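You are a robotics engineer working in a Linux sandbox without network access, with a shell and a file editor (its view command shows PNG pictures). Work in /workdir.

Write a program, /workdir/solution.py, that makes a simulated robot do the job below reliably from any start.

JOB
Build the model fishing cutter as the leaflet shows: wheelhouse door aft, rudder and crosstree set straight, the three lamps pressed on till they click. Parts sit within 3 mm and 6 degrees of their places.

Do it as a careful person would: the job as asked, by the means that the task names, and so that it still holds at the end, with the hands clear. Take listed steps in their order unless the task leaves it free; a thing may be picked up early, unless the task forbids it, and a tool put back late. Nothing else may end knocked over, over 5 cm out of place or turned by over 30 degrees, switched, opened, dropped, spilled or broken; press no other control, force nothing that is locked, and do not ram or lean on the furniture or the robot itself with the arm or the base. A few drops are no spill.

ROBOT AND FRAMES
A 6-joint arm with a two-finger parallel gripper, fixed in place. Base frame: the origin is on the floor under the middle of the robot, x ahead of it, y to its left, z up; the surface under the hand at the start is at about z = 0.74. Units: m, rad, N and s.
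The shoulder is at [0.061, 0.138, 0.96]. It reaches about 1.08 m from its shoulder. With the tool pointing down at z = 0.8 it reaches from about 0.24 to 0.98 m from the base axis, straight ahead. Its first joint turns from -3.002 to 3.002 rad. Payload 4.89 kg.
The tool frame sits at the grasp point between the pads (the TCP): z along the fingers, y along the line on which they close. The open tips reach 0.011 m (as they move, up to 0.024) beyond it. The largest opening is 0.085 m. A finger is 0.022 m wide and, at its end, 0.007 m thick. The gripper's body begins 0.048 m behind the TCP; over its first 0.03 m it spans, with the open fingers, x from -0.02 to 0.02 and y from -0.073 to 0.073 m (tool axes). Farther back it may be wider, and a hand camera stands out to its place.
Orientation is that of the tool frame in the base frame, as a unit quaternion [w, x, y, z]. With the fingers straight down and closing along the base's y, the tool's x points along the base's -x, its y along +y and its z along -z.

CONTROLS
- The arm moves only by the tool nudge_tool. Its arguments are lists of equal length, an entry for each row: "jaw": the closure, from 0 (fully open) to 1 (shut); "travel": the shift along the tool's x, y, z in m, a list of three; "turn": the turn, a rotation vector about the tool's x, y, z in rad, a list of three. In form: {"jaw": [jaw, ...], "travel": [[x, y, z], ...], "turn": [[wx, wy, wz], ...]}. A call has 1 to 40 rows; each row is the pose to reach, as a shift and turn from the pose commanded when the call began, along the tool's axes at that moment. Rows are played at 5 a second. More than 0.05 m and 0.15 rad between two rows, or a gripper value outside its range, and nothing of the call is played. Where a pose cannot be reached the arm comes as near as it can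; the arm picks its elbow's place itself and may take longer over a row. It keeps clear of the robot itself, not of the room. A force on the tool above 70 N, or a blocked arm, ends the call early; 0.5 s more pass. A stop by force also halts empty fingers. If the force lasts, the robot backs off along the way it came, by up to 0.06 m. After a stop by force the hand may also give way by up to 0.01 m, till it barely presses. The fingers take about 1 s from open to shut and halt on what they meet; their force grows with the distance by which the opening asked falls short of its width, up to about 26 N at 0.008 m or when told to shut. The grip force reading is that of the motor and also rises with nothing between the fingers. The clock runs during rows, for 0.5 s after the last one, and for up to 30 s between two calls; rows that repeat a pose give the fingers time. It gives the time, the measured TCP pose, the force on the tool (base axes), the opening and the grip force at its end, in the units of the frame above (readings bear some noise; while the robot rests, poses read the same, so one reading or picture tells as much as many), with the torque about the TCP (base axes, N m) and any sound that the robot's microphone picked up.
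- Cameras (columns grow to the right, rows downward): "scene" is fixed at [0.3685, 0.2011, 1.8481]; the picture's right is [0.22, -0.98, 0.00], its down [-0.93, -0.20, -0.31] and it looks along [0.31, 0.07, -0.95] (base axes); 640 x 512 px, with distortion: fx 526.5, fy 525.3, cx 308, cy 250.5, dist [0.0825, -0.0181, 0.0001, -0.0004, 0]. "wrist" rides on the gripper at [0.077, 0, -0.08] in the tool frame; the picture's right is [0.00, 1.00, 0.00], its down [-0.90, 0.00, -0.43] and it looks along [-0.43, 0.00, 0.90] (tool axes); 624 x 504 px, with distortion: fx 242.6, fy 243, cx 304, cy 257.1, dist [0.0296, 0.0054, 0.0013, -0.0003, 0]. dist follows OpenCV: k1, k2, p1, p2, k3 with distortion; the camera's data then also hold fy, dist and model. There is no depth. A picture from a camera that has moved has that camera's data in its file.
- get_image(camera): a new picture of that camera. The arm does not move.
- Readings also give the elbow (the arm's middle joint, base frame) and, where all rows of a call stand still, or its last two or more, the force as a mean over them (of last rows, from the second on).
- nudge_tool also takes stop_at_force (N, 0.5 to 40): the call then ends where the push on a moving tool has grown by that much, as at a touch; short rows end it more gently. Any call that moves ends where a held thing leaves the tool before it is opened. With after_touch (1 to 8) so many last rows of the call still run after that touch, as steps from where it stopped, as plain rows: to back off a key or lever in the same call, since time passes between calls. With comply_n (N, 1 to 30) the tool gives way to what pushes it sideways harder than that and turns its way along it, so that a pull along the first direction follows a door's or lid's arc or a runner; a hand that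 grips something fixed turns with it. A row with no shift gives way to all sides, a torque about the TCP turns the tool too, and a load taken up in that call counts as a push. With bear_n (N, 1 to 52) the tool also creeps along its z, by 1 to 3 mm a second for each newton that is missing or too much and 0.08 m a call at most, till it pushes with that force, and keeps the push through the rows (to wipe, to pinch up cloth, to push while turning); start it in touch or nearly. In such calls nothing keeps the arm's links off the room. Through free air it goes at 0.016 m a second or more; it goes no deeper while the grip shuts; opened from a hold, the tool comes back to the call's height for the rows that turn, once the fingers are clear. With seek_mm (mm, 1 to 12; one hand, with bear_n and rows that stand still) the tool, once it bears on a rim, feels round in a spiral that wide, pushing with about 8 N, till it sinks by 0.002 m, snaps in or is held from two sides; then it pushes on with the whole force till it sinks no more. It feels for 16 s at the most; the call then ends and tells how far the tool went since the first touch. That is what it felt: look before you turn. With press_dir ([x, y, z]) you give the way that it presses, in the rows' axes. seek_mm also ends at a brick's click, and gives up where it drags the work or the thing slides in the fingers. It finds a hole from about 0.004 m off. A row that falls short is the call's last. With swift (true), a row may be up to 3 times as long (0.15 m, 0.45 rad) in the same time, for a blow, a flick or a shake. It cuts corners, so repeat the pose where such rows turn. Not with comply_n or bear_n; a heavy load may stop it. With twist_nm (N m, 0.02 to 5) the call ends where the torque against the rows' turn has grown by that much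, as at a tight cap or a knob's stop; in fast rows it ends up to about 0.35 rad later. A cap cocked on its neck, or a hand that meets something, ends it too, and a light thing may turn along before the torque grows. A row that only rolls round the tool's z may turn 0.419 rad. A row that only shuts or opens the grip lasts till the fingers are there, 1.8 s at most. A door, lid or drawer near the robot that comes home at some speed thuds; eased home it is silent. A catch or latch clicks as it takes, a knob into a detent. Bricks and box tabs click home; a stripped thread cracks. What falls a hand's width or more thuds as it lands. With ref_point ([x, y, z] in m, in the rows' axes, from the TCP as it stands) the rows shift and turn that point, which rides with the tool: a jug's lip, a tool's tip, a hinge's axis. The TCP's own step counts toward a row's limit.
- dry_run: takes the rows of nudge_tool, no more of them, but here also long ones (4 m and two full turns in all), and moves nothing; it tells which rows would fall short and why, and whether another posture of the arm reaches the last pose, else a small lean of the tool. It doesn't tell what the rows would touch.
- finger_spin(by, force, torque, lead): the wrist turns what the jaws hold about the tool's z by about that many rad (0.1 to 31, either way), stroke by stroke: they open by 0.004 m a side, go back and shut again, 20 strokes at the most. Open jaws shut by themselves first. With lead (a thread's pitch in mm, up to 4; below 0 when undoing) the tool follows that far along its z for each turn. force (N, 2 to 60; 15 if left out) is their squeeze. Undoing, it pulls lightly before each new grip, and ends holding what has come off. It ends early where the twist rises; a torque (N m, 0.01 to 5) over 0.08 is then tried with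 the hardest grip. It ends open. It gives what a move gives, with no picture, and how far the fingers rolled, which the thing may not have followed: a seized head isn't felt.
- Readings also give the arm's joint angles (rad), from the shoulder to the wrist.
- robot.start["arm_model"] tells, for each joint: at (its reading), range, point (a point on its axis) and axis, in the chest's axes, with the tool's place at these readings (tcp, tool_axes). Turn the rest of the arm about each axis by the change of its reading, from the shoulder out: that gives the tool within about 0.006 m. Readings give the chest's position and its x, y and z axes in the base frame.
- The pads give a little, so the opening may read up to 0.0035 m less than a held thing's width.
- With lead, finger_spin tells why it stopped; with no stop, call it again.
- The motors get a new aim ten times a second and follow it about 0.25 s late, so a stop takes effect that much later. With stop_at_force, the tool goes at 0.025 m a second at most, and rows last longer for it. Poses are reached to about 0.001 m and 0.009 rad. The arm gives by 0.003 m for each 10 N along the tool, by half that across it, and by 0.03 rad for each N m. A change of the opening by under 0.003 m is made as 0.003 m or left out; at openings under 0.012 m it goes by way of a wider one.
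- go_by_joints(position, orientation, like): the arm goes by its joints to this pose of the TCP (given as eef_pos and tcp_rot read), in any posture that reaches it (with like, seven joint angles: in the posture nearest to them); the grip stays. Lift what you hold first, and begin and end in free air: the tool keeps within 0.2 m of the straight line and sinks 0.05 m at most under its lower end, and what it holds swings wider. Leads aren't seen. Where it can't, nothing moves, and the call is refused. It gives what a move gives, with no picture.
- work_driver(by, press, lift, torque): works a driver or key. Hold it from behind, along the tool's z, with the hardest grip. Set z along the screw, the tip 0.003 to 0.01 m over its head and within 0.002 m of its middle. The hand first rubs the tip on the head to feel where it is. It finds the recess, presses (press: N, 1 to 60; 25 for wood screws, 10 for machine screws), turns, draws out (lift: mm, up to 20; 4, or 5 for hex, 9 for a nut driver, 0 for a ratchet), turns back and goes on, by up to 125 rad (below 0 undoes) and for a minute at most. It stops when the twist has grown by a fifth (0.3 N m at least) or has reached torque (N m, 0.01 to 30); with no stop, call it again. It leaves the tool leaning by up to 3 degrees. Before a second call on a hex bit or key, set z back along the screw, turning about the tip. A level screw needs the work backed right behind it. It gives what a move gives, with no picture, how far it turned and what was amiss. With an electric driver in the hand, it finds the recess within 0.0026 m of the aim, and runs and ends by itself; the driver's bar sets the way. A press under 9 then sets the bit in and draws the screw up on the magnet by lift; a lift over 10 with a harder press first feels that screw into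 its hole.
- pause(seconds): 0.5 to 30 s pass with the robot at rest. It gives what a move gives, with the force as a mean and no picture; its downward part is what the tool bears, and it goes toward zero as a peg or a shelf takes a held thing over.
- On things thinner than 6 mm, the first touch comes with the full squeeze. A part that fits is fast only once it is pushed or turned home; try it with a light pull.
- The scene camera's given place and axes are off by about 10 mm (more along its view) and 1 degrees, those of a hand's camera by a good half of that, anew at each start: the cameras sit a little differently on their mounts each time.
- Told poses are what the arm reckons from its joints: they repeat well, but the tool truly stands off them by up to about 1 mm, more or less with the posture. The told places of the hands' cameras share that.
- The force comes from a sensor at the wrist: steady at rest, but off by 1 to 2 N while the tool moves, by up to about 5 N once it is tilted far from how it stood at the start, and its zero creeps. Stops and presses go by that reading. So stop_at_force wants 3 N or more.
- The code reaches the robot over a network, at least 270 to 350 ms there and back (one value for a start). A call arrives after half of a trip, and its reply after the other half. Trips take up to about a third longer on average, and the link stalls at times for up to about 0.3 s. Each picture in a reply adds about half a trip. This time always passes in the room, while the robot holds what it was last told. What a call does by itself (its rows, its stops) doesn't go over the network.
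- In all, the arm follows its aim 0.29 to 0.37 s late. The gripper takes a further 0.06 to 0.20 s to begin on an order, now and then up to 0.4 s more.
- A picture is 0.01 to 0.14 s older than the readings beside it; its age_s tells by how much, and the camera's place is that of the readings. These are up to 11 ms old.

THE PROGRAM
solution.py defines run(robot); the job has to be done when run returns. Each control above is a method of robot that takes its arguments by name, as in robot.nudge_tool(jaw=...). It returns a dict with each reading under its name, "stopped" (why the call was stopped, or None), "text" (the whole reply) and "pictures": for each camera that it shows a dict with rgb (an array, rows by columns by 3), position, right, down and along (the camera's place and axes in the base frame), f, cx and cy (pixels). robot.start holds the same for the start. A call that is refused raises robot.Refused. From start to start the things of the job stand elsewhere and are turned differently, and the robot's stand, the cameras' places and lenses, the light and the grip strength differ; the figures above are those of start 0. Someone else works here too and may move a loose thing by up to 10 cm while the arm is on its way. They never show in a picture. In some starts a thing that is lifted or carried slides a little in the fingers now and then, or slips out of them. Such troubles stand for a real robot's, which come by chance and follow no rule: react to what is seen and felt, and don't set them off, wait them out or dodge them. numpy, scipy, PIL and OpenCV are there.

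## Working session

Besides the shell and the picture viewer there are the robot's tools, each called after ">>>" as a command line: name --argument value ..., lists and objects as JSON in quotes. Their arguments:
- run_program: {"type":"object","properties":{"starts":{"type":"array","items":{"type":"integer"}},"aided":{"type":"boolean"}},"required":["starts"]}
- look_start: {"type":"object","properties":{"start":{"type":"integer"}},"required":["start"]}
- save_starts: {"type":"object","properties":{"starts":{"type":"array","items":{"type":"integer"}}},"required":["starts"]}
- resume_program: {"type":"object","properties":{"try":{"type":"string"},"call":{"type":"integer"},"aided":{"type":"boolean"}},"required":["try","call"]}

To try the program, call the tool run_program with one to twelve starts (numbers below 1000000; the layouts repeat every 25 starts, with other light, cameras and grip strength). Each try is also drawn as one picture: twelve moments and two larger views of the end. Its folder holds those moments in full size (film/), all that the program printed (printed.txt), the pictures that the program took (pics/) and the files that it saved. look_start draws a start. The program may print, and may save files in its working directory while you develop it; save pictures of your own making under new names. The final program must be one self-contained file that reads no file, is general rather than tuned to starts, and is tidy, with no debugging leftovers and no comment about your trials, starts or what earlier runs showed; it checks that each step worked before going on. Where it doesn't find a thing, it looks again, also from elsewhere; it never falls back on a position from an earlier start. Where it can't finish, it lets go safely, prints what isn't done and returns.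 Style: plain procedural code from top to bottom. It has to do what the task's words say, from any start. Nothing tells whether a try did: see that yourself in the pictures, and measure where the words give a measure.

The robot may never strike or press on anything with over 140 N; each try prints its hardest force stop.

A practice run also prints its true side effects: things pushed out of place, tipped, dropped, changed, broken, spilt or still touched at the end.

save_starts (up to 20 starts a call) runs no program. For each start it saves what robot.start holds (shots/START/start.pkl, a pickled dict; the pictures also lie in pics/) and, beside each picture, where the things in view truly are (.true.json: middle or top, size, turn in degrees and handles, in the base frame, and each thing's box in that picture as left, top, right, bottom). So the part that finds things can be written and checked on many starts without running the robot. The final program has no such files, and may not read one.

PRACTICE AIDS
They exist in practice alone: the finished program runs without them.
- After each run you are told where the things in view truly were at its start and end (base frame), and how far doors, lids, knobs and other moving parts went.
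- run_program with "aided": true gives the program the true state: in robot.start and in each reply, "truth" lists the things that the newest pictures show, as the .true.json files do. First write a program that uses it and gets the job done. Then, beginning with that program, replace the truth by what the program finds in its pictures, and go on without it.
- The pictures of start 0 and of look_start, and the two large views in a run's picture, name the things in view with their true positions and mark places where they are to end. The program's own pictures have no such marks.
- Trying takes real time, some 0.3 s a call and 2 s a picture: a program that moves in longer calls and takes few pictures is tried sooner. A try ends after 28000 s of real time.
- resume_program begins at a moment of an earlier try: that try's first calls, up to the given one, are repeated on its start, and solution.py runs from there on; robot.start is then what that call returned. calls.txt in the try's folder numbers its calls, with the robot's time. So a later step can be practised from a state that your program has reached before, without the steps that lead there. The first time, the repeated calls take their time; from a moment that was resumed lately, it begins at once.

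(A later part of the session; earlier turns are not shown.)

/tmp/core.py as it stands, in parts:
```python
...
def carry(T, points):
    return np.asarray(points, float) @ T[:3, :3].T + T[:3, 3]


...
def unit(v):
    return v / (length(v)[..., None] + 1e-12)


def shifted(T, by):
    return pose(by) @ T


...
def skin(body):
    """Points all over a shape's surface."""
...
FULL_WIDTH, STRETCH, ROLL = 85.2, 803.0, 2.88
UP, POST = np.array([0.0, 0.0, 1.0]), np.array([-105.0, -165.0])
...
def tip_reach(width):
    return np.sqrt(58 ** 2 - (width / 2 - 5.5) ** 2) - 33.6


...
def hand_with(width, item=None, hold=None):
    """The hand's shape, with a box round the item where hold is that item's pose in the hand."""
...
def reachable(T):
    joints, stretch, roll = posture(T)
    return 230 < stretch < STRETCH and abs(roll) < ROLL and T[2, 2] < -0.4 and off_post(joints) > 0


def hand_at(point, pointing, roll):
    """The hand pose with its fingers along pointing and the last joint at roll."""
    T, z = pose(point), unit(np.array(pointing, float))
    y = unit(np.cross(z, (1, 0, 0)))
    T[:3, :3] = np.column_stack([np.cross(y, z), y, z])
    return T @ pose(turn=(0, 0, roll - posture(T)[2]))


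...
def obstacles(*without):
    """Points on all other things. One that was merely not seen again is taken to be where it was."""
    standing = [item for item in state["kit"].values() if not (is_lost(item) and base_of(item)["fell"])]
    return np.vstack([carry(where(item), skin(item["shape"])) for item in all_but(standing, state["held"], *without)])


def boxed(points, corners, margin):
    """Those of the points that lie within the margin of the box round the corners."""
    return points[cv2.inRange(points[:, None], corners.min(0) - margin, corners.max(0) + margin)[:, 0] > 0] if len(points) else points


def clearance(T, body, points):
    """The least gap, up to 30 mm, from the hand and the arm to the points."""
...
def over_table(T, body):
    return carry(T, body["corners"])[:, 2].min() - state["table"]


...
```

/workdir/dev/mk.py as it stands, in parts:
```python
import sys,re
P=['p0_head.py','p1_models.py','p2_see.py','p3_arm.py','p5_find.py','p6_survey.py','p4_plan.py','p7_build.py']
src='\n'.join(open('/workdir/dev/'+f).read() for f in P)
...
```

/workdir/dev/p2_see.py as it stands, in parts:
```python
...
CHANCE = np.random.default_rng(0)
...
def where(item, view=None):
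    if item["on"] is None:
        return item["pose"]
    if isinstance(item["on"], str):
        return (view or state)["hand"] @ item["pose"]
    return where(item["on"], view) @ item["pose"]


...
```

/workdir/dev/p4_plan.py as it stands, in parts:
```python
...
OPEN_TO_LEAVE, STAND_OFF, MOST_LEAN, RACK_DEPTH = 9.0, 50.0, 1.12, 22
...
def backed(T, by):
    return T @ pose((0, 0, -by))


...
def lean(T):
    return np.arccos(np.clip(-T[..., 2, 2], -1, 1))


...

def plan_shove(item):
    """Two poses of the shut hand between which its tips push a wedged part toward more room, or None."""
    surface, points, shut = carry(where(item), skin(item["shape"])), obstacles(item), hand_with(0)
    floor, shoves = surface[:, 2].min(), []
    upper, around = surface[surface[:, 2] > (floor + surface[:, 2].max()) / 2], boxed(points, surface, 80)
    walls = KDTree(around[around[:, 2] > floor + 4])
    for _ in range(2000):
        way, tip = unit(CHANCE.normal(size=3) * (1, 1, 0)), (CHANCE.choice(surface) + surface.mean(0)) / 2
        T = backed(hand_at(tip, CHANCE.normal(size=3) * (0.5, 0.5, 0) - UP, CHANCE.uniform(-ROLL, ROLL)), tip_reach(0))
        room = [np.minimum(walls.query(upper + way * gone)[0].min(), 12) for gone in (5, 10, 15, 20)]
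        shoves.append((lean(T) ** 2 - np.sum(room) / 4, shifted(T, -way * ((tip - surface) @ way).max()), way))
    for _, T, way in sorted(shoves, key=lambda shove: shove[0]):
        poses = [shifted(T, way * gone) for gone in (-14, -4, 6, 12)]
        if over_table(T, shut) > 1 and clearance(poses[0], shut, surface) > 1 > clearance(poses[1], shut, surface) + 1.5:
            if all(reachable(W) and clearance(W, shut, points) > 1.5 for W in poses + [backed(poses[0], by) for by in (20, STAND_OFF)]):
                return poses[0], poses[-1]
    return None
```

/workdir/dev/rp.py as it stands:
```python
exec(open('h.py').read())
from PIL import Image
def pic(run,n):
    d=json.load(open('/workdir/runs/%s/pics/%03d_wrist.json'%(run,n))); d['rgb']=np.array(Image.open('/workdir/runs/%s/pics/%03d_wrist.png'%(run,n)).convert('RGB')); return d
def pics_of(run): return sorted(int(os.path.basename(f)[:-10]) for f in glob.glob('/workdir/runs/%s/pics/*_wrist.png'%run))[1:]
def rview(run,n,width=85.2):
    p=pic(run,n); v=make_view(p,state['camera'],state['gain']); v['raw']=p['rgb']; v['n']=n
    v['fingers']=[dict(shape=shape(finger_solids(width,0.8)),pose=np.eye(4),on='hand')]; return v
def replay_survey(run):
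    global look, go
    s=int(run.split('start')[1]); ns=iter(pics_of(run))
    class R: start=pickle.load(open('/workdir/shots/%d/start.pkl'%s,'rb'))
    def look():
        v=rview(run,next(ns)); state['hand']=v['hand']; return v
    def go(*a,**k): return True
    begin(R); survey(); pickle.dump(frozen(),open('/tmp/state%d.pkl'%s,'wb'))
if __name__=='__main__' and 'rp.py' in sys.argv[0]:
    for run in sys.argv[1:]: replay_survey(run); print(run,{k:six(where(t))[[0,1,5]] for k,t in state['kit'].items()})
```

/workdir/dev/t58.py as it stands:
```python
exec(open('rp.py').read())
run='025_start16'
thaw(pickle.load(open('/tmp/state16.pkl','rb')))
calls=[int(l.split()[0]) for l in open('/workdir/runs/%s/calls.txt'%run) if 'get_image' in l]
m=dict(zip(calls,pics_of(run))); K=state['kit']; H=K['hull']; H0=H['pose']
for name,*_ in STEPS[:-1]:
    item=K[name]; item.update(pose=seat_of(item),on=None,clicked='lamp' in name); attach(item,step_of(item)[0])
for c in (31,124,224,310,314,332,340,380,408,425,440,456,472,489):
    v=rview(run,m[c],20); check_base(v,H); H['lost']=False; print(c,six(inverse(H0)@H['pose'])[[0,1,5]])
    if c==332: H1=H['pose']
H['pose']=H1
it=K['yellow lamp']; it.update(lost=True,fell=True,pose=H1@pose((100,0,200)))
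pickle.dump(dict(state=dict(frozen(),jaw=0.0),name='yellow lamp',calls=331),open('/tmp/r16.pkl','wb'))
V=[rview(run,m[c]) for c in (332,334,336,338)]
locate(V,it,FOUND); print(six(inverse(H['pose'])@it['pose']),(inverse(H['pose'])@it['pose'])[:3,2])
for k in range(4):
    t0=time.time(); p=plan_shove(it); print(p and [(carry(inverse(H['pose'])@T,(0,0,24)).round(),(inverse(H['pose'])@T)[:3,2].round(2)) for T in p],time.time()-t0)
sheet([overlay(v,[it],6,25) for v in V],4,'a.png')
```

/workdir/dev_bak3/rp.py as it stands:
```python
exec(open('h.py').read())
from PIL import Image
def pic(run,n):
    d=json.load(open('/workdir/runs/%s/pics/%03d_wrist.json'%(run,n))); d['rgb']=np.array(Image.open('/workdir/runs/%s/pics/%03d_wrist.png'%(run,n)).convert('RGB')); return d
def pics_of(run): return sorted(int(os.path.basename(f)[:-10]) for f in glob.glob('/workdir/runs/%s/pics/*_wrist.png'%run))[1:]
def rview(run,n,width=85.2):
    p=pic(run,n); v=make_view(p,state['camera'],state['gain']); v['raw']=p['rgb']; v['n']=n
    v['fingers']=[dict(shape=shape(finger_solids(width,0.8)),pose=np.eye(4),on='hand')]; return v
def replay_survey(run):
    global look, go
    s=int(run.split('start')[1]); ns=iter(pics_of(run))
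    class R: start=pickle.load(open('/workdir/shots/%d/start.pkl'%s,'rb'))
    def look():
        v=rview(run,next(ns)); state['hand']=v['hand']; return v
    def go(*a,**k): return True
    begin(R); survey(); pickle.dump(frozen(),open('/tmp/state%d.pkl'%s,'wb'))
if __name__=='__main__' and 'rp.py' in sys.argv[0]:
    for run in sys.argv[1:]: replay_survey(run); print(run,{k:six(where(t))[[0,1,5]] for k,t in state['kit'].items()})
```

View /workdir/v/a.png

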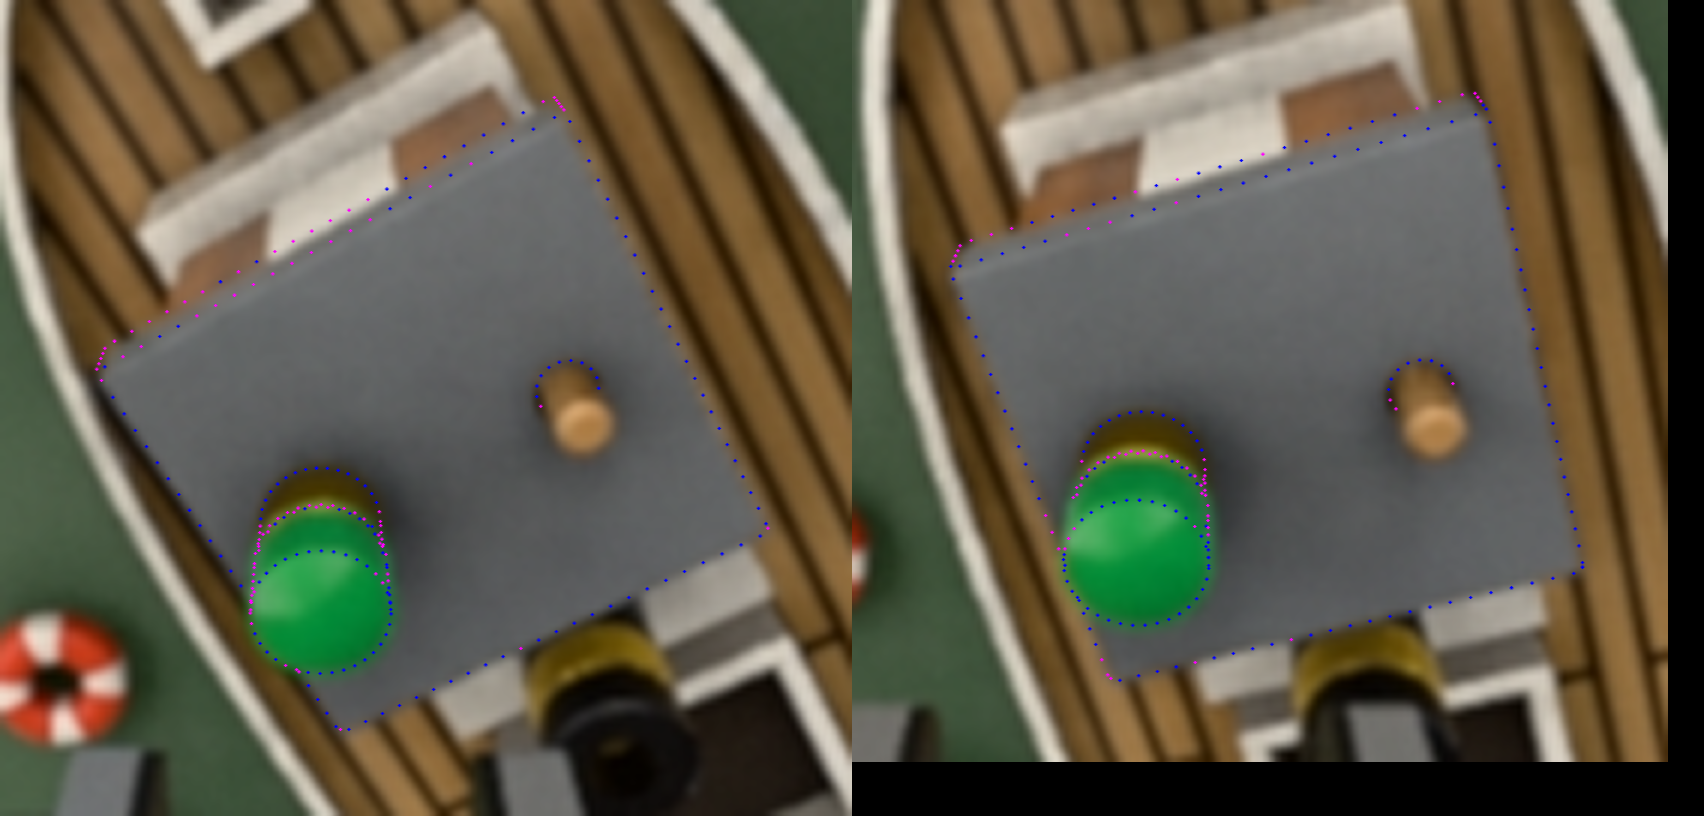

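```bash
cd /workdir/dev; sed -i 's/(31,124,224,310,/(31,36,47,53,61,67,75,88,115,122,162,225,231,257,310,/' t58.py; python t58.py | grep -v "base"; cat /tmp/s1.log
```

```text
31 [ 0.91 -0.09 -0.  ]
36 [ 0.31  0.03 -0.02]
47 [0.19 0.01 0.  ]
53 [ 0.12  0.23 -0.01]
61 [ 0.13 -0.12 -0.11]
67 [ 0.15  0.05 -0.07]
75 [ 0.42  0.1  -0.07]
88 [0.52 0.29 0.02]
115 [ 0.39  0.35 -0.03]
122 [ 0.29  0.01 -0.06]
162 [ 0.06  0.06 -0.07]
225 [ 0.73 -0.61 -0.56]
231 [ 0.73 -0.75 -0.59]
257 [ 0.23 -0.82 -0.6 ]
310 [ 0.34 -0.8  -0.59]
314 [ 0.72 -0.87 -0.51]
332 [ 0.43 -1.35 -0.5 ]
340 [ 0.86 -0.76 -0.67]
380 [ 0.5  -0.59 -0.66]
408 [ 0.37 -0.79 -0.63]
425 [ 3.61 -2.84 -2.39]
440 [ 4.26 -3.05 -2.47]
456 [ 3.96 -3.25 -2.39]
472 [ 3.96 -3.35 -2.4 ]
489 [ 3.84 -3.03 -2.4 ]
 locate yellow lamp 0.7 [ 451.28 -650.15  830.09  -85.15   44.87   59.1 ]
[ 126.49   15.45   90.11   84.94   74.72 -106.94] [-0.5186 -0.8549 -0.0093]
None 5.558480978012085
None 5.4717857837677
None 5.982060432434082
None 5.474828481674194
0 r834 rel-116 ok 28 rudder HAUL36,1,6>902 12/15(2.8) | funnel 45/45(14.8) | hatch 30/30(15.3) | crosstre none HAUL1,-96,-21>874 23/23(3.0)
1 r757 rel96 ok 22 
2 r841 rel82 ok 27 casing none HAUL-114,21,3>848 38/38(12.5) | crosstre none HAUL205,26,-27>893 30/30(5.0)
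3 r787 rel-94 ok 26 
4 r851 rel73 ok 16 capstan HAUL0,24,3>871 8/8(0.3)
```

View /workdir/v/a.png

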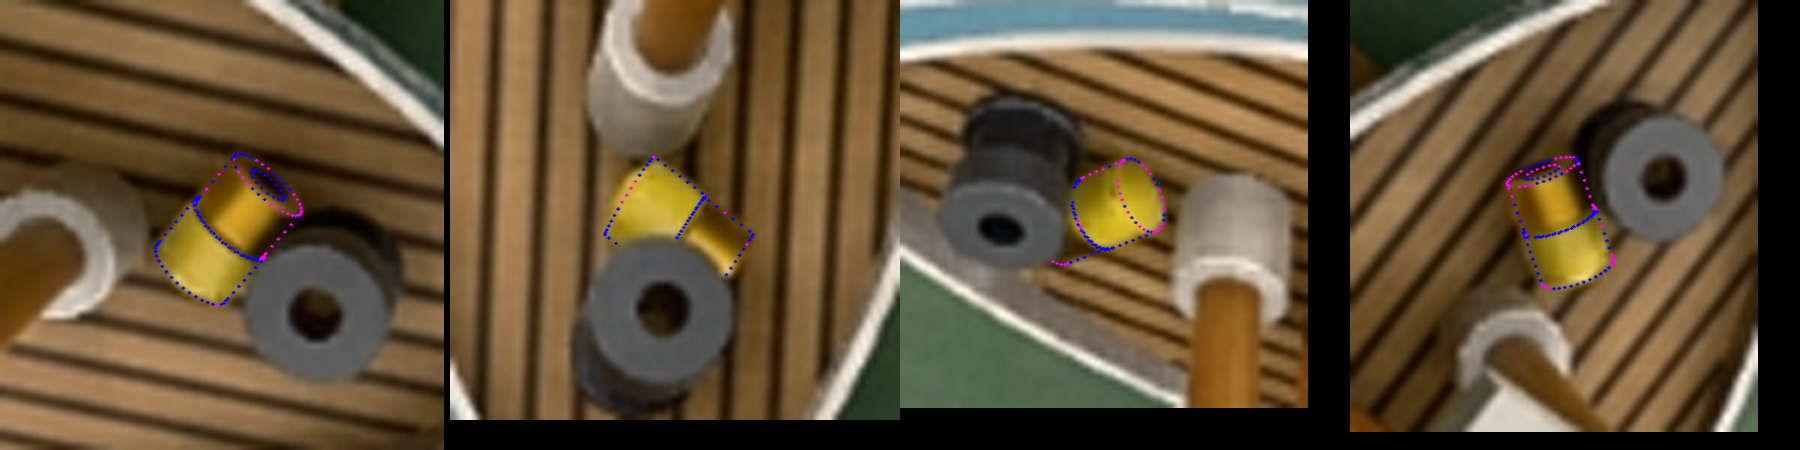

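```bash
cd /workdir/dev; python - <<'E'
s=open('p4_plan.py').read()
i=s.index('def plan_shove')
s=s[:i]+'''def plan_shove(item):
    """Two poses of the shut hand between which its tips push a wedged part toward more room, or None."""
    surface, points, shut = carry(where(item), skin(item["shape"])), obstacles(item), hand_with(0)
    floor, best = surface[:, 2].min(), (0, None)
    upper, around = surface[surface[:, 2] > (floor + surface[:, 2].max()) / 2], boxed(points, surface, 80)
    walls = KDTree(around[around[:, 2] > floor + 4])
    for _ in range(6000):
        way, touch = unit(CHANCE.normal(size=3) * (1, 1, 0)), CHANCE.choice(surface)
        T = backed(hand_at(touch, CHANCE.normal(size=3) * (0.5, 0.5, 0) - UP, CHANCE.uniform(-ROLL, ROLL)), tip_reach(0) - 3)
        T = shifted(T, -way * (((touch - surface) @ way).max() + 13))
        if over_table(T, shut) < 1 or clearance(T, shut, surface) < 1.5:
            continue
        strokes = itertools.chain([backed(T, STAND_OFF), backed(T, 20)], (shifted(T, way * gone) for gone in range(0, 33, 4)))
        poses = list(itertools.takewhile(lambda W: reachable(W) and clearance(W, shut, points) > 1.5, strokes))[2:]
        pushing = len(list(itertools.dropwhile(lambda W: clearance(W, shut, surface) > -1, poses)))
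        gain = sum(min(walls.query(upper + way * 4 * k)[0].min(), 8) + 1 for k in range(1, pushing + 1)) - lean(T)
        best = max(best, (gain, poses and (poses[0], poses[-1])), key=lambda b: b[0])
    return best[1]
'''
open('p4_plan.py','w').write(s)
E
sed -i 's/^for c in (31.*/for c in (310,332):/' t58.py; python t58.py | grep -v "base"; cat /tmp/s1.log
```

```text
310 [ 0.37 -0.84 -0.59]
332 [ 0.43 -1.35 -0.5 ]
 locate yellow lamp 0.71 [ 451.29 -650.38  830.53  -38.49  -99.27  -87.09]
[126.63  15.63  90.52  68.89 -62.18  16.45] [-0.5209 -0.8526 -0.0413]
[(array([122.,  32.,  94.]), array([-0.49, -0.09, -0.87])), (array([118.,  20.,  94.]), array([-0.49, -0.09, -0.87]))] 13.93107557296753
[(array([118., -19.,  88.]), array([-0.03,  0.63, -0.77])), (array([115.,  -8.,  88.]), array([-0.03,  0.63, -0.77]))] 13.67609429359436
[(array([109.,  30.,  94.]), array([-0.57, -0.07, -0.82])), (array([111.,  18.,  94.]), array([-0.57, -0.07, -0.82]))] 13.938348770141602
[(array([111.,  30.,  94.]), array([-0.36, -0.23, -0.9 ])), (array([113.,  15.,  94.]), array([-0.36, -0.23, -0.9 ]))] 14.472040176391602
0 r834 rel-116 ok 28 rudder HAUL36,1,6>902 12/15(2.8) | funnel 45/45(14.8) | hatch 30/30(15.3) | crosstre none HAUL1,-96,-21>874 23/23(3.0)
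1 r757 rel96 ok 22 
2 r841 rel82 ok 27 casing none HAUL-114,21,3>848 38/38(12.5) | crosstre none HAUL205,26,-27>893 30/30(5.0)
3 r787 rel-94 ok 26 
4 r851 rel73 ok 16 capstan HAUL0,24,3>871 8/8(0.3)
5 r715 rel91 ok 19 
6 r826 rel102 BAD 19 red lamp NONE rescue True FAIL | box none HAUL-11,41,0>857 R8/8(1.1) 8/8(0.7)
```

```bash
ps aux | grep -v grep | grep -E "python" ; cat /tmp/s1.log | tail -40; cd /workdir/dev; wc -l p*.py; ls /workdir
```

```text
agent     9019  0.0  0.0   7696  3244 ?        S    04:36   0:00 timeout 3000 python t56.py 0 25
0 r834 rel-116 ok 28 rudder HAUL36,1,6>902 12/15(2.8) | funnel 45/45(14.8) | hatch 30/30(15.3) | crosstre none HAUL1,-96,-21>874 23/23(3.0)
1 r757 rel96 ok 22 
2 r841 rel82 ok 27 casing none HAUL-114,21,3>848 38/38(12.5) | crosstre none HAUL205,26,-27>893 30/30(5.0)
3 r787 rel-94 ok 26 
4 r851 rel73 ok 16 capstan HAUL0,24,3>871 8/8(0.3)
5 r715 rel91 ok 19 
6 r826 rel102 BAD 19 red lamp NONE rescue True FAIL | box none HAUL-11,41,0>857 R8/8(1.1) 8/8(0.7)
7 r857 rel78 ok 71 funnel R45/45(17.0) R45/45(4.0) 0/0(0.2) | roof none HAUL93,276,62>759 30/30(5.1)
   144 p0_head.py
   124 p1_models.py
   228 p2_see.py
   245 p3_arm.py
   302 p4_plan.py
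   231 p5_find.py
   110 p6_survey.py
   485 p7_build.py
    57 p9_dev.py
    74 pf2.py
    62 pfit.py
  2062 total
dev
dev_bak1
dev_bak2
dev_bak3
pics
runs
shots
solution.py
start0
v
```

```bash
cd /workdir/dev; cat p7_build.py
```

```text
# ---------------------------------------------------------------- taking and fitting one part

IN_HAND, ON_SEAT = np.array([1.0, 0.3, 0.6, 0.01, 0.02, 0.01]), np.array([1.5, 1.5, 1, 0.025, 0.025, 0.06])
HULL_PLAY, NEAR = (1.5, 1.5, 0.5, 0, 0, 0.006), (5, 3, 2, 1.5)
SWIVELS, ON_MASTS = ("rudder", "flag", "crosstree"), ("flag", "crosstree", "yellow lamp")
TAPS = [np.sqrt(k + 1.5) * np.array([np.cos(2.4 * k), np.sin(2.4 * k), 0]) for k in range(18)]


def places_for(item):
    """Poses off the table at which a part may be: on its way onto its seat, or in the rack."""
    return [shifted(seat_of(item), UP * rise) for rise in (0, step_of(item)[2])] + rack_seats(item)


def off_seat(item):
    """How far the part is from its seat: sideways, upward, in tilt and in heading."""
    misses = [inverse(seat_of(item)) @ where(item) @ S for S in ALIKE[item["kind"]]]
    miss = min(misses, key=lambda T: length(turn_of(T)))
    return length(miss[:2, 3]), miss[2, 3], np.arccos(np.clip(miss[2, 2], -1, 1)), abs(heading(miss)) * (not is_round(item))


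def sits_right(item, slack=0.0):
    """What can swivel is set straighter than it has to be, unless that was tried twice."""
    sideways, height, tilt, twist = off_seat(item)
    angle = 0.055 + 0.015 * min(item["nudged"], 2) if item["kind"] in SWIVELS else 0.1
    straight_enough = twist < angle and tilt < (angle if item["kind"] == "flag" else 0.11)
    return straight_enough and sideways < 2.8 + slack and -4 - slack < height < 2.5 + slack


def attach(item, carrier):
    item.update(pose=inverse(where(carrier)) @ where(item) if carrier else where(item), on=carrier)


def lose(item, why):
    item.update(pose=where(item), on=None, lost=True, fell=True)
    raise Mishap(why)


def is_aboard(item):
    return base_of(item) is state["kit"]["hull"]


def is_resting(item):
    return item["on"] is None and over_table(item["pose"], item["shape"]) < 3


def check_base(view, base):
    """Trues the hull's or the rack's pose on a near view. Returns whether it is still there."""
    last = base["pose"]
    share = fit([view], [base], [(base, HULL_PLAY)], (7,) + NEAR)[0]
    if share < 0.6:
        base["pose"] = last
        share = refit([view], base, FLAT * (6, 6, 0, 0, 0, 0.04), 8)
    log("  base", base["kind"], round(share, 2), six(inverse(last) @ base["pose"]))  # DEV
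    if share < 0.5:
        base.update(pose=last, lost=True)
    return not base["lost"]


def true_up(views, item, spread, wide_spread, reaches=NEAR):
    """Fits the part near its pose, and farther round if it doesn't show well there. Returns the share of edges found."""
    last = item["pose"]
    best = (refit(views, item, spread, 1, reaches), item["pose"])
    if best[0] < FOUND:
        item["pose"] = last
        best = max(best, (refit(views, item, wide_spread, 10) - 0.1, item["pose"]), key=lambda b: b[0])
    item["pose"] = best[1]
    return best[0]


def side_view():
    """One more view, with the hand rolled where it stands, if there is room for that."""
    body, points = hand_with(state["width"]), obstacles()
    for roll in (0.9, -0.9):
        way = straight(state["hand"], state["hand"] @ pose(turn=(0, 0, roll)))
        if all(reachable(T) and clearance(T, body, points) > 5 for T in way):
            play(way + way[-1:])
            return [look()]
    return []


def check_capstan(view, item):
    """Turns the capstan's pose over if it has to be. Both ends look alike, but its light rim is low if it stands upright."""
    middle = carry(where(item), item["shape"]["middle"])
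    x, y, _ = eye(view) - middle
    angles, heights = np.meshgrid(np.arctan2(y, x) + np.linspace(-0.7, 0.7, 15), np.arange(-11.5, 1, 3))
    light = colour_at(view, pixels(view, middle + np.dstack([11.4 * np.cos(angles), 11.4 * np.sin(angles), heights])))
    upright = light.mean((1, 2)) @ (-0.5, 1, 0, -1, 0.5)
    log("  capstan", round(upright), where(item)[2, 2].round(2))  # DEV
    if abs(where(item)[2, 2]) > 0.95 and upright * where(item)[2, 2] < -15:
        item["pose"] = item["pose"] @ displaced(np.eye(4), item["shape"]["middle"], np.r_[0, 0, 0, np.pi, 0, 0])


def confirm(item):
    """Trues a part's pose from near by, and gives it up for lost if it doesn't show there."""
    if item["clicked"]:
        # A lamp that has clicked sits fast in its place: a pull on it would lift the boat.
        item.update(pose=pose(step_of(item)[1]), on=step_of(item)[0])
        return
    views, last = [look()], item["pose"]
    if item["on"] and not check_base(views[0], base_of(item)):
        raise Mishap(f"the {base_of(item)['kind']} has moved")
    if item["kind"] == "flag":
        views += side_view()
    resting = is_resting(item)
    spread = np.array([3, 3, 0.3, 0, 0, 0.1]) if resting else ON_SEAT
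    share = true_up(views, item, spread, 2 * spread, (8,) * bool(resting) + NEAR)
    log("  confirm", item["kind"], round(share, 2), six(inverse(last) @ item["pose"])); draw(views[-1], [item], "confirm")  # DEV
    if share < SEEN:
        item["pose"] = last
        lose(item, f"the {item['kind']} is not where it was")
    if item["kind"] == "capstan" and item["fell"]:
        check_capstan(views[0], item)


def take(item, plan):
    """Looks at the part from near by and grips it."""
    width, expected = min(plan["width"] + plan["opening"], FULL_WIDTH), where(item) @ plan["hand"]
    if not go(backed(expected, STAND_OFF), width):
        lose(item, f"the way to the {item['kind']} is blocked")
    confirm(item)
    grasp = where(item) @ plan["hand"]
    if length(grasp[:3, 3] - expected[:3, 3]) > 6 or length(turn_of(inverse(expected) @ grasp)) > 0.2:
        raise Mishap(f"the {item['kind']} has shifted")
    if item["kind"] == "flag" and is_lying(where(item)):
        # Its cloth is so thin that the tips have to go right down to the table.
        grasp = shifted(grasp, -UP * 3)
    play(straight(state["hand"], backed(grasp, 35), 5) + straight(backed(grasp, 35), grasp, 4) + [grasp], stop_at_force=6)
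    if length(grasp[:3, 3] - state["hand"][:3, 3]) < 3:
        set_width(0)
        if abs(state["width"] - plan["width"] + 0.3) < 3:
            off = carry(inverse(state["hand"]), grasp[:3, 3])
            item.update(pose=shifted(inverse(plan["hand"]), off * (1, 0, 1)), on="hand")
            state.update(held=item, grip=state["width"], hold=item["pose"])
            return
        set_width(width)
    slide(backed(grasp, STAND_OFF), 8)
    lose(item, f"the fingers missed the {item['kind']}")


def lift(item, carrier):
    """Draws the part off what carried it, or up from the table."""
    rise = 35 if carrier is None or carrier["kind"] == "rack" else step_of(item)[2] + 15
    way = UP if carrier is None else where(item)[:3, 2] * np.sign(where(item)[2, 2])
    slide(drawn_in(shifted(state["hand"], way * rise)), 8 if carrier is None else 4)


def sight(item, carrier):
    """Sees where the seat is and whether the part has slid in the fingers. Returns whether the carrier is still there."""
    view, best = look(), (-1, None)
    if not check_base(view, base_of(carrier)):
        return False
    if carrier["on"]:
        share = refit([view], carrier, ON_SEAT * (1 if "mast" in carrier["kind"] else 0.4), 1, NEAR)
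        log("  carrier", carrier["kind"], round(share, 2), six(carrier["pose"]))  # DEV
    for slid in (0, 2.5, 5, 7.5, 10, -2.5):
        if best[0] < 0.65:
            item["pose"] = shifted(state["hold"], -slid * unit(view["hand"][2, :3] * (1, 0, 1)))
            best = max(best, (refit([view], item, IN_HAND, 1, (4, 3, 2, 1.5)) - 0.13 * bool(slid), item["pose"]), key=lambda b: b[0])
    item["pose"] = best[1]
    log("  hover", item["kind"], round(best[0], 2), (carry(item["pose"], item["shape"]["middle"]) - carry(state["hold"], item["shape"]["middle"])).round(1), six(item["pose"] @ inverse(state["hold"]))[3:]); draw(view, [item, carrier], "hover")  # DEV
    return True


def above(item, goal):
    """How far the held part's lower end is from its place at the goal, along the base axes."""
    foot = np.array([0, 0, 0 if goal[2, 2] > 0 else item["shape"]["corners"][:, 2].max()])
    return carry(where(item), foot) - carry(goal, foot)


def lower(item, goal, depth):
    """Lowers the held part till it touches, slowly at the seat's mouth and bottom. Returns its height over the seat."""
    off = above(item, goal)
    levels = [off[2]]
    while levels[-1] > -10:
        levels.append(levels[-1] - (1 if levels[-1] < 7 or abs(levels[-1] - depth) < 6 else 3.5))
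    sideways = off * (1, 1, 0) * (off[2] > depth + 1)
    play([shifted(state["hand"], UP * (level - off[2]) - sideways) for level in levels], stop_at_force=4)
    log("  lowered", above(item, goal))  # DEV
    return above(item, goal)[2]


def find_way_in(item, goal, depth):
    """Lowers the part into its seat, feeling for the way in if it lands on the rim. Returns whether it went in."""
    enough, height = min(0.48 * depth, 5), lower(item, goal, depth)
    # A mast sways along with what slides on its tip, so there the part is lifted and tried a little aside.
    for aside in TAPS if item["kind"] in ON_MASTS else ():
        if height > depth - 3:
            slide(shifted(state["hand"], UP * 3.5), 2)
            height = lower(item, shifted(goal, aside), depth)
    for reach in (2, 4):
        if height > enough and not (item["kind"] in ON_MASTS and height > depth - 3):
            play([state["hand"]] * 2, bear_n=8, seek_mm=reach, press_dir=(-state["hand"][2, :3]).tolist())
            log("  sought", above(item, goal))  # DEV
            height = above(item, goal)[2]
            if enough < height < depth - 1.5:
                height = lower(item, goal, depth)
    return -7 < height < 0.48 * depth


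def click_on(item):
    """Pushes the held lamp down, harder each time, till it is heard to click."""
    for force in (11, 16, 22, 28):
        if "snap" not in state["sounds"]:
            way = state["hand"][:3, :3] @ (state["hand"][2, :3] * (0.5, 0.5, 1))
            slide(shifted(state["hand"], -way / way[2] * (force / 2 + 3)), 1, stop_at_force=force)
            log("  pushed", force, state["hand"][:3, 3], state["sounds"])  # DEV
    item["clicked"] = "snap" in state["sounds"]


def brace_flag(item):
    """Draws the held flag aft against its pin, so that it has no room to droop, and eases off so the mast won't spring."""
    ahead = unit(where(item)[:3, 0] * (1, 1, 0))
    slide(where(item) @ pose(turn=(0, 0.02, 0)) @ inverse(item["pose"]))
    before = state["hand"][:3, 3]  # DEV
    slide(shifted(state["hand"], -7 * ahead), 0.5, stop_at_force=3)
    slide(shifted(state["hand"], 4.5 * ahead), 0.5)
    log("  drawn", state["hand"][:3, 3] - before, (state["hand"][:3, 3] - before) @ ahead)  # DEV


def push_home(item, goal, depth):
    state["sounds"] = ""
    if not find_way_in(item, goal, depth):
        return False
    if "lamp" in item["kind"]:
        click_on(item)
    if item["kind"] == "flag":
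        brace_flag(item)
    return True


def let_go(item, carrier, goal):
    """Opens the fingers, backs off and sees how the part has come to rest."""
    state["held"] = None
    item.update(pose=goal, on=None)
    attach(item, carrier)
    set_width(state["grip"] + OPEN_TO_LEAVE)
    slide(backed(state["hand"], STAND_OFF), 10)
    confirm(item)


def put(item, carrier, seat, depth):
    """Brings the held part to a pose on the carrier, or on the table, and leaves it there. Returns whether it did."""

    def goal():
        return where(carrier) @ seat if carrier else seat

    def hand_for(rise):
        return shifted(goal(), UP * rise) @ inverse(item["pose"])

    for _ in range(3 if carrier else 1):
        if carrier and is_lost(carrier):
            search([carrier])
        if not reachable(hand_for(depth + 10)) or clearance(hand_for(0), hand_with(state["width"]), obstacles()) < -1:
            return False
        if length(hand_for(depth + 10)[:3, 3] - state["hand"][:3, 3]) > 25 and not go(drawn_in(hand_for(depth + 35))):
            back_off()
            return False
        slide(hand_for(depth + 10), 4, stop_at_force=5)
        if carrier and not sight(item, carrier):
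            continue
        slide(hand_for(depth + 5), 3, stop_at_force=5)
        if push_home(item, goal(), depth) if carrier else lower(item, goal(), 0) < 12:
            let_go(item, carrier, goal())
            return True
        slide(shifted(state["hand"], UP * max(depth + 10 - above(item, goal())[2], 5)), 4)
    return False


def back_off():
    slide(drawn_in(shifted(state["hand"], UP * 30)), 10)


def set_aside(item):
    """Puts the held part down: back in the rack, or on a free spot of the table."""
    hand, item["doubt"] = inverse(item["pose"]), item["doubt"] + 1
    if item["kind"] in RACKED and put(item, state["kit"]["rack"], RACKED[item["kind"]], RACK_DEPTH):
        return
    spots, points = free_spots(item, 3), obstacles()
    for rest in sorted(rests(item["kind"]), key=lambda T: -T[2, 2]):
        places = upright_holds(np.vstack([T @ np.array(ALIKE[item["kind"]]) for T in on_table(spots, rest)]), hand)
        place = best_end(places, hand, state["grip"], OPEN_TO_LEAVE, 20, points)[1]
        if place is not None and put(item, None, place, 0):
            return
    spot = hand_at(np.r_[spots[0], state["table"]], -UP, 0)
    go(shifted(spot, UP * (40 - over_table(spot, hand_with(state["width"], item, item["pose"])))))
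    slide(shifted(state["hand"], -UP * 50), 2, stop_at_force=4)
    item.update(pose=where(item), on=None, lost=True, fell=True)
    state["held"] = None
    set_width(state["grip"] + 30)
    slide(backed(state["hand"], 70), 12)


def press(item):
    """Presses a lamp down with the shut fingertips."""
    top, points = carry(where(item), (0, 0, 23.7)), obstacles(item)
    out = unit((top - state["shoulder"]) * (1, 1, 0))
    for tilt, roll in itertools.product((0, 0.2, 0.4, 0.6), (0, 0.8, -0.8, 1.6, -1.6)):
        T = backed(hand_at(top, tilt * out - UP, roll), tip_reach(0))
        if reachable(shifted(T, UP * 30)) and clearance(shifted(T, -UP * 3), hand_with(0), points) > 1.5:
            if go(shifted(T, UP * 30), 0) and not slide(shifted(T, UP * 7), 4, stop_at_force=4):
                state["sounds"] = ""
                if slide(shifted(T, -UP * 6), 1, stop_at_force=4):
                    slide(shifted(state["hand"], -UP * 22), 1, stop_at_force=35)
                log("  pressed", state["hand"][:3, 3] - T[:3, 3], state["sounds"])  # DEV
                item["clicked"] = "snap" in state["sounds"]
            slide(backed(T, STAND_OFF), 8)
            return confirm(item)


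def nudge(item):
    """Grips a part that is on its seat but not right, sets it straight and pushes it home. Returns whether there was room."""
    carrier, _, depth = step_of(item)
    plan = plan_hold(item, where(item), [seat_of(item)], 0, True)
    log_plan(item, plan, "nudge")  # DEV
    if plan:
        seat = inverse(where(carrier)) @ plan["end"]
        take(item, plan)
        item["nudged"] += 1
        goal = where(carrier) @ seat
        slide(shifted(goal, UP * max(above(item, goal)[2], 1)) @ inverse(item["pose"]), 2, stop_at_force=10)
        push_home(item, goal, depth)
        let_go(item, carrier, goal)
    return bool(plan)


def haul(item):
    """Slides the boat to where this part can be fitted more easily. Returns whether there is such a place."""
    hull, plan = state["kit"]["hull"], plan_haul(item)
    if plan:
        hand, width, way = plan
        log("!! haul", six(inverse(way[0]) @ way[-1]), six(hand))  # DEV
        if not go(backed(way[0] @ hand, STAND_OFF), width + OPEN_TO_LEAVE) or not check_base(look(), hull):
            raise Mishap("the boat is not where it was")
        way = [hull["pose"] @ inverse(way[0]) @ T for T in way]
        if not slide(way[0] @ hand, 4, stop_at_force=6):
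            set_width(0)
            if abs(state["width"] - width) < 3.5:
                play([T @ hand for T in way + way[-1:]], stop_at_force=25)
                hull["pose"] = min(way, key=lambda T: length(carry(T @ hand, 50 * np.eye(3)) - carry(state["hand"], 50 * np.eye(3))).sum())
            set_width(width + OPEN_TO_LEAVE)
        slide(backed(state["hand"], STAND_OFF), 8)
        check_base(look(), hull)
    return bool(plan)


def shove(item):
    """Pushes a part that can't be gripped a little way with the shut fingertips."""
    plan, item["stuck"] = plan_shove(item), False
    log("  shove", plan and [six(T) for T in plan])  # DEV
    if plan and go(backed(plan[0], STAND_OFF), 0):
        if not slide(plan[0], 4, stop_at_force=5):
            slide(plan[1], 2, stop_at_force=5)
            slide(plan[0], 6)
        slide(backed(plan[0], STAND_OFF), 8)
    lose(item, f"there is no room to grip the {item['kind']}")


def move(item):
    """Takes the part to its seat, or to a place from which it can be taken there."""
    if range_of(seat_of(item)[:3, 3]) > EASY_REACH and haul(item):
        return
    plan = plan_move(item)
    if plan is None and (is_resting(item) or item["on"] is state["kit"]["rack"]) and haul(item):
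        return
    log_plan(item, plan, plan and plan["carrier"] and plan["carrier"]["kind"])  # DEV
    hold, stood_on = plan or not item["stuck"] and plan_rescue(item), item["on"]
    if not hold:
        shove(item)
    log("  hold", round(hold["width"], 1), six(hold["hand"]))  # DEV
    item["stuck"] = not plan
    take(item, hold)
    item["stuck"] = False
    if plan:
        lift(item, stood_on)
    else:
        slide(backed(state["hand"], STAND_OFF), 6)
    if not (plan and put(item, plan["carrier"], plan["seat"], plan["depth"])):
        set_aside(item)
        lose(item, f"the {item['kind']} was set aside")


def fit_part(item):
    """Brings one part to its seat, and begins anew after each mishap. Returns whether it got there."""
    carrier, _, depth = step_of(item)
    pushes = 0
    for attempt in range(14):
        log("==", item["kind"], "attempt", attempt); snapshot(item)  # DEV
        try:
            search([carrier, item])
            sideways, height, tilt, twist = off_seat(item)
            log("  off seat", np.round([sideways, height, tilt, twist], 2), item["clicked"])  # DEV
            if not (sideways < 4 and tilt < 0.2 and -4 < height < depth - 1):
                move(item)
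                continue
            attach(item, carrier)
            if "lamp" in item["kind"]:
                if item["clicked"] or pushes > 1 and height < 1.5:
                    return True
                press(item)
            elif sits_right(item):
                return True
            elif pushes > 1 and height > 2.5:
                move(item)
            elif not nudge(item):
                break
            pushes += 1
        except Mishap as mishap:
            log("!! mishap:", mishap)  # DEV
            item["doubt"] += 0.5
            back_off()
    return is_aboard(item)


# ---------------------------------------------------------------- the job


def inspect():
    """Looks at the boat from all sides, and trues the poses of the parts on it."""
    hull = state["kit"]["hull"]
    views = look_round(carry(hull["pose"], (-120, 0, 130)), 230) + look_round(carry(hull["pose"], (80, 0, 130)), 230)
    fit(views, [hull], [(hull, HULL_PLAY)])
    for item in riders(hull):
        # The side lamps pin what is under them. A box hardly shows under another, and it is right if that one is.
        sure = item["clicked"] or item["kind"] in ("casing", "wheelhouse", "roof") or item["kind"] == "box" and riders(item)
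        last, showing = item["pose"], [] if sure else best_views(views, item, 4)
        share = true_up(showing, item, ON_SEAT, ON_SEAT * (1, 1, 1, 1, 1, 4)) if showing else 1
        log(" inspect", item["kind"], len(showing), round(share, 2), np.round(off_seat(item), 2))  # DEV
        if share < 0.38:
            item.update(pose=where(item["on"]) @ last, on=None, lost=True, fell=True)


def not_right(names):
    parts = ((name, state["kit"][name]) for name in names)
    return [name for name, item in parts
            if not (is_aboard(item) and sits_right(item, 1.2) and (item["clicked"] or "lamp" not in name))]


def build(names):
    """Fits these parts in their order, then looks the boat over and mends what is amiss."""
    for _ in range(3):
        for name in not_right(names):
            if not fit_part(state["kit"][name]):
                raise GiveUp(f"the {name} would not go in its place")
        inspect()
        if not not_right(names):
            return
    if not all(is_aboard(state["kit"][name]) for name in names):
        raise GiveUp("a part does not stay in its place")


def begin(robot):
    kit = {name: thing(name, np.eye(4)) for name in ("hull", "leaflet", "rack")}
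    kit.update({name: thing(name.replace("upper ", ""), np.eye(4)) for name, *_ in STEPS})
    for name, item in kit.items():
        item.update(dict(pose=RACKED[name], on=kit["rack"]) if name in RACKED else dict(lost=True))
    state.update(robot=robot, kit=kit, camera=thing("camera", CAMERA_MOUNT, "hand"), table=740.0, gain=np.ones(3, np.float32),
                 shoulder=np.array(robot.start["chest position"]) * 1000 + (60, 0, 0), offset=np.zeros(3),
                 held=None, jaw=0.0, sounds="")
    note(robot.start)


def run(robot):
    robot = counting(robot)  # DEV
    begin(robot)
    names, reason = [step[0] for step in STEPS], "not as it should be"
    try:
        if restore():  # DEV
            pass  # DEV
        else:  # DEV
            survey()  # DEDENT
        # The mizzen's boom bars the way to the rudder, so all that is below the masts is checked before they go up.
        if not is_aboard(state["kit"]["mizzen mast"]):  # DEV
            build(names[:names.index("mizzen mast")])  # DEDENT
        build(names)
    except (GiveUp, Mishap, robot.Refused) as error:
        reason = str(error)
    try:
        if state["held"]:
            set_aside(state["held"])
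        go(drawn_in(shifted(state["hand"], UP * max(0, state["table"] + 330 - state["hand"][2, 3]))))
    except (GiveUp, Mishap, robot.Refused) as error:
        print(f"Could not draw back: {error}.")
    print(f"Not done ({reason}): {', '.join(not_right(names))}." if not_right(names) else "The cutter is built.")
    report()  # DEV
```

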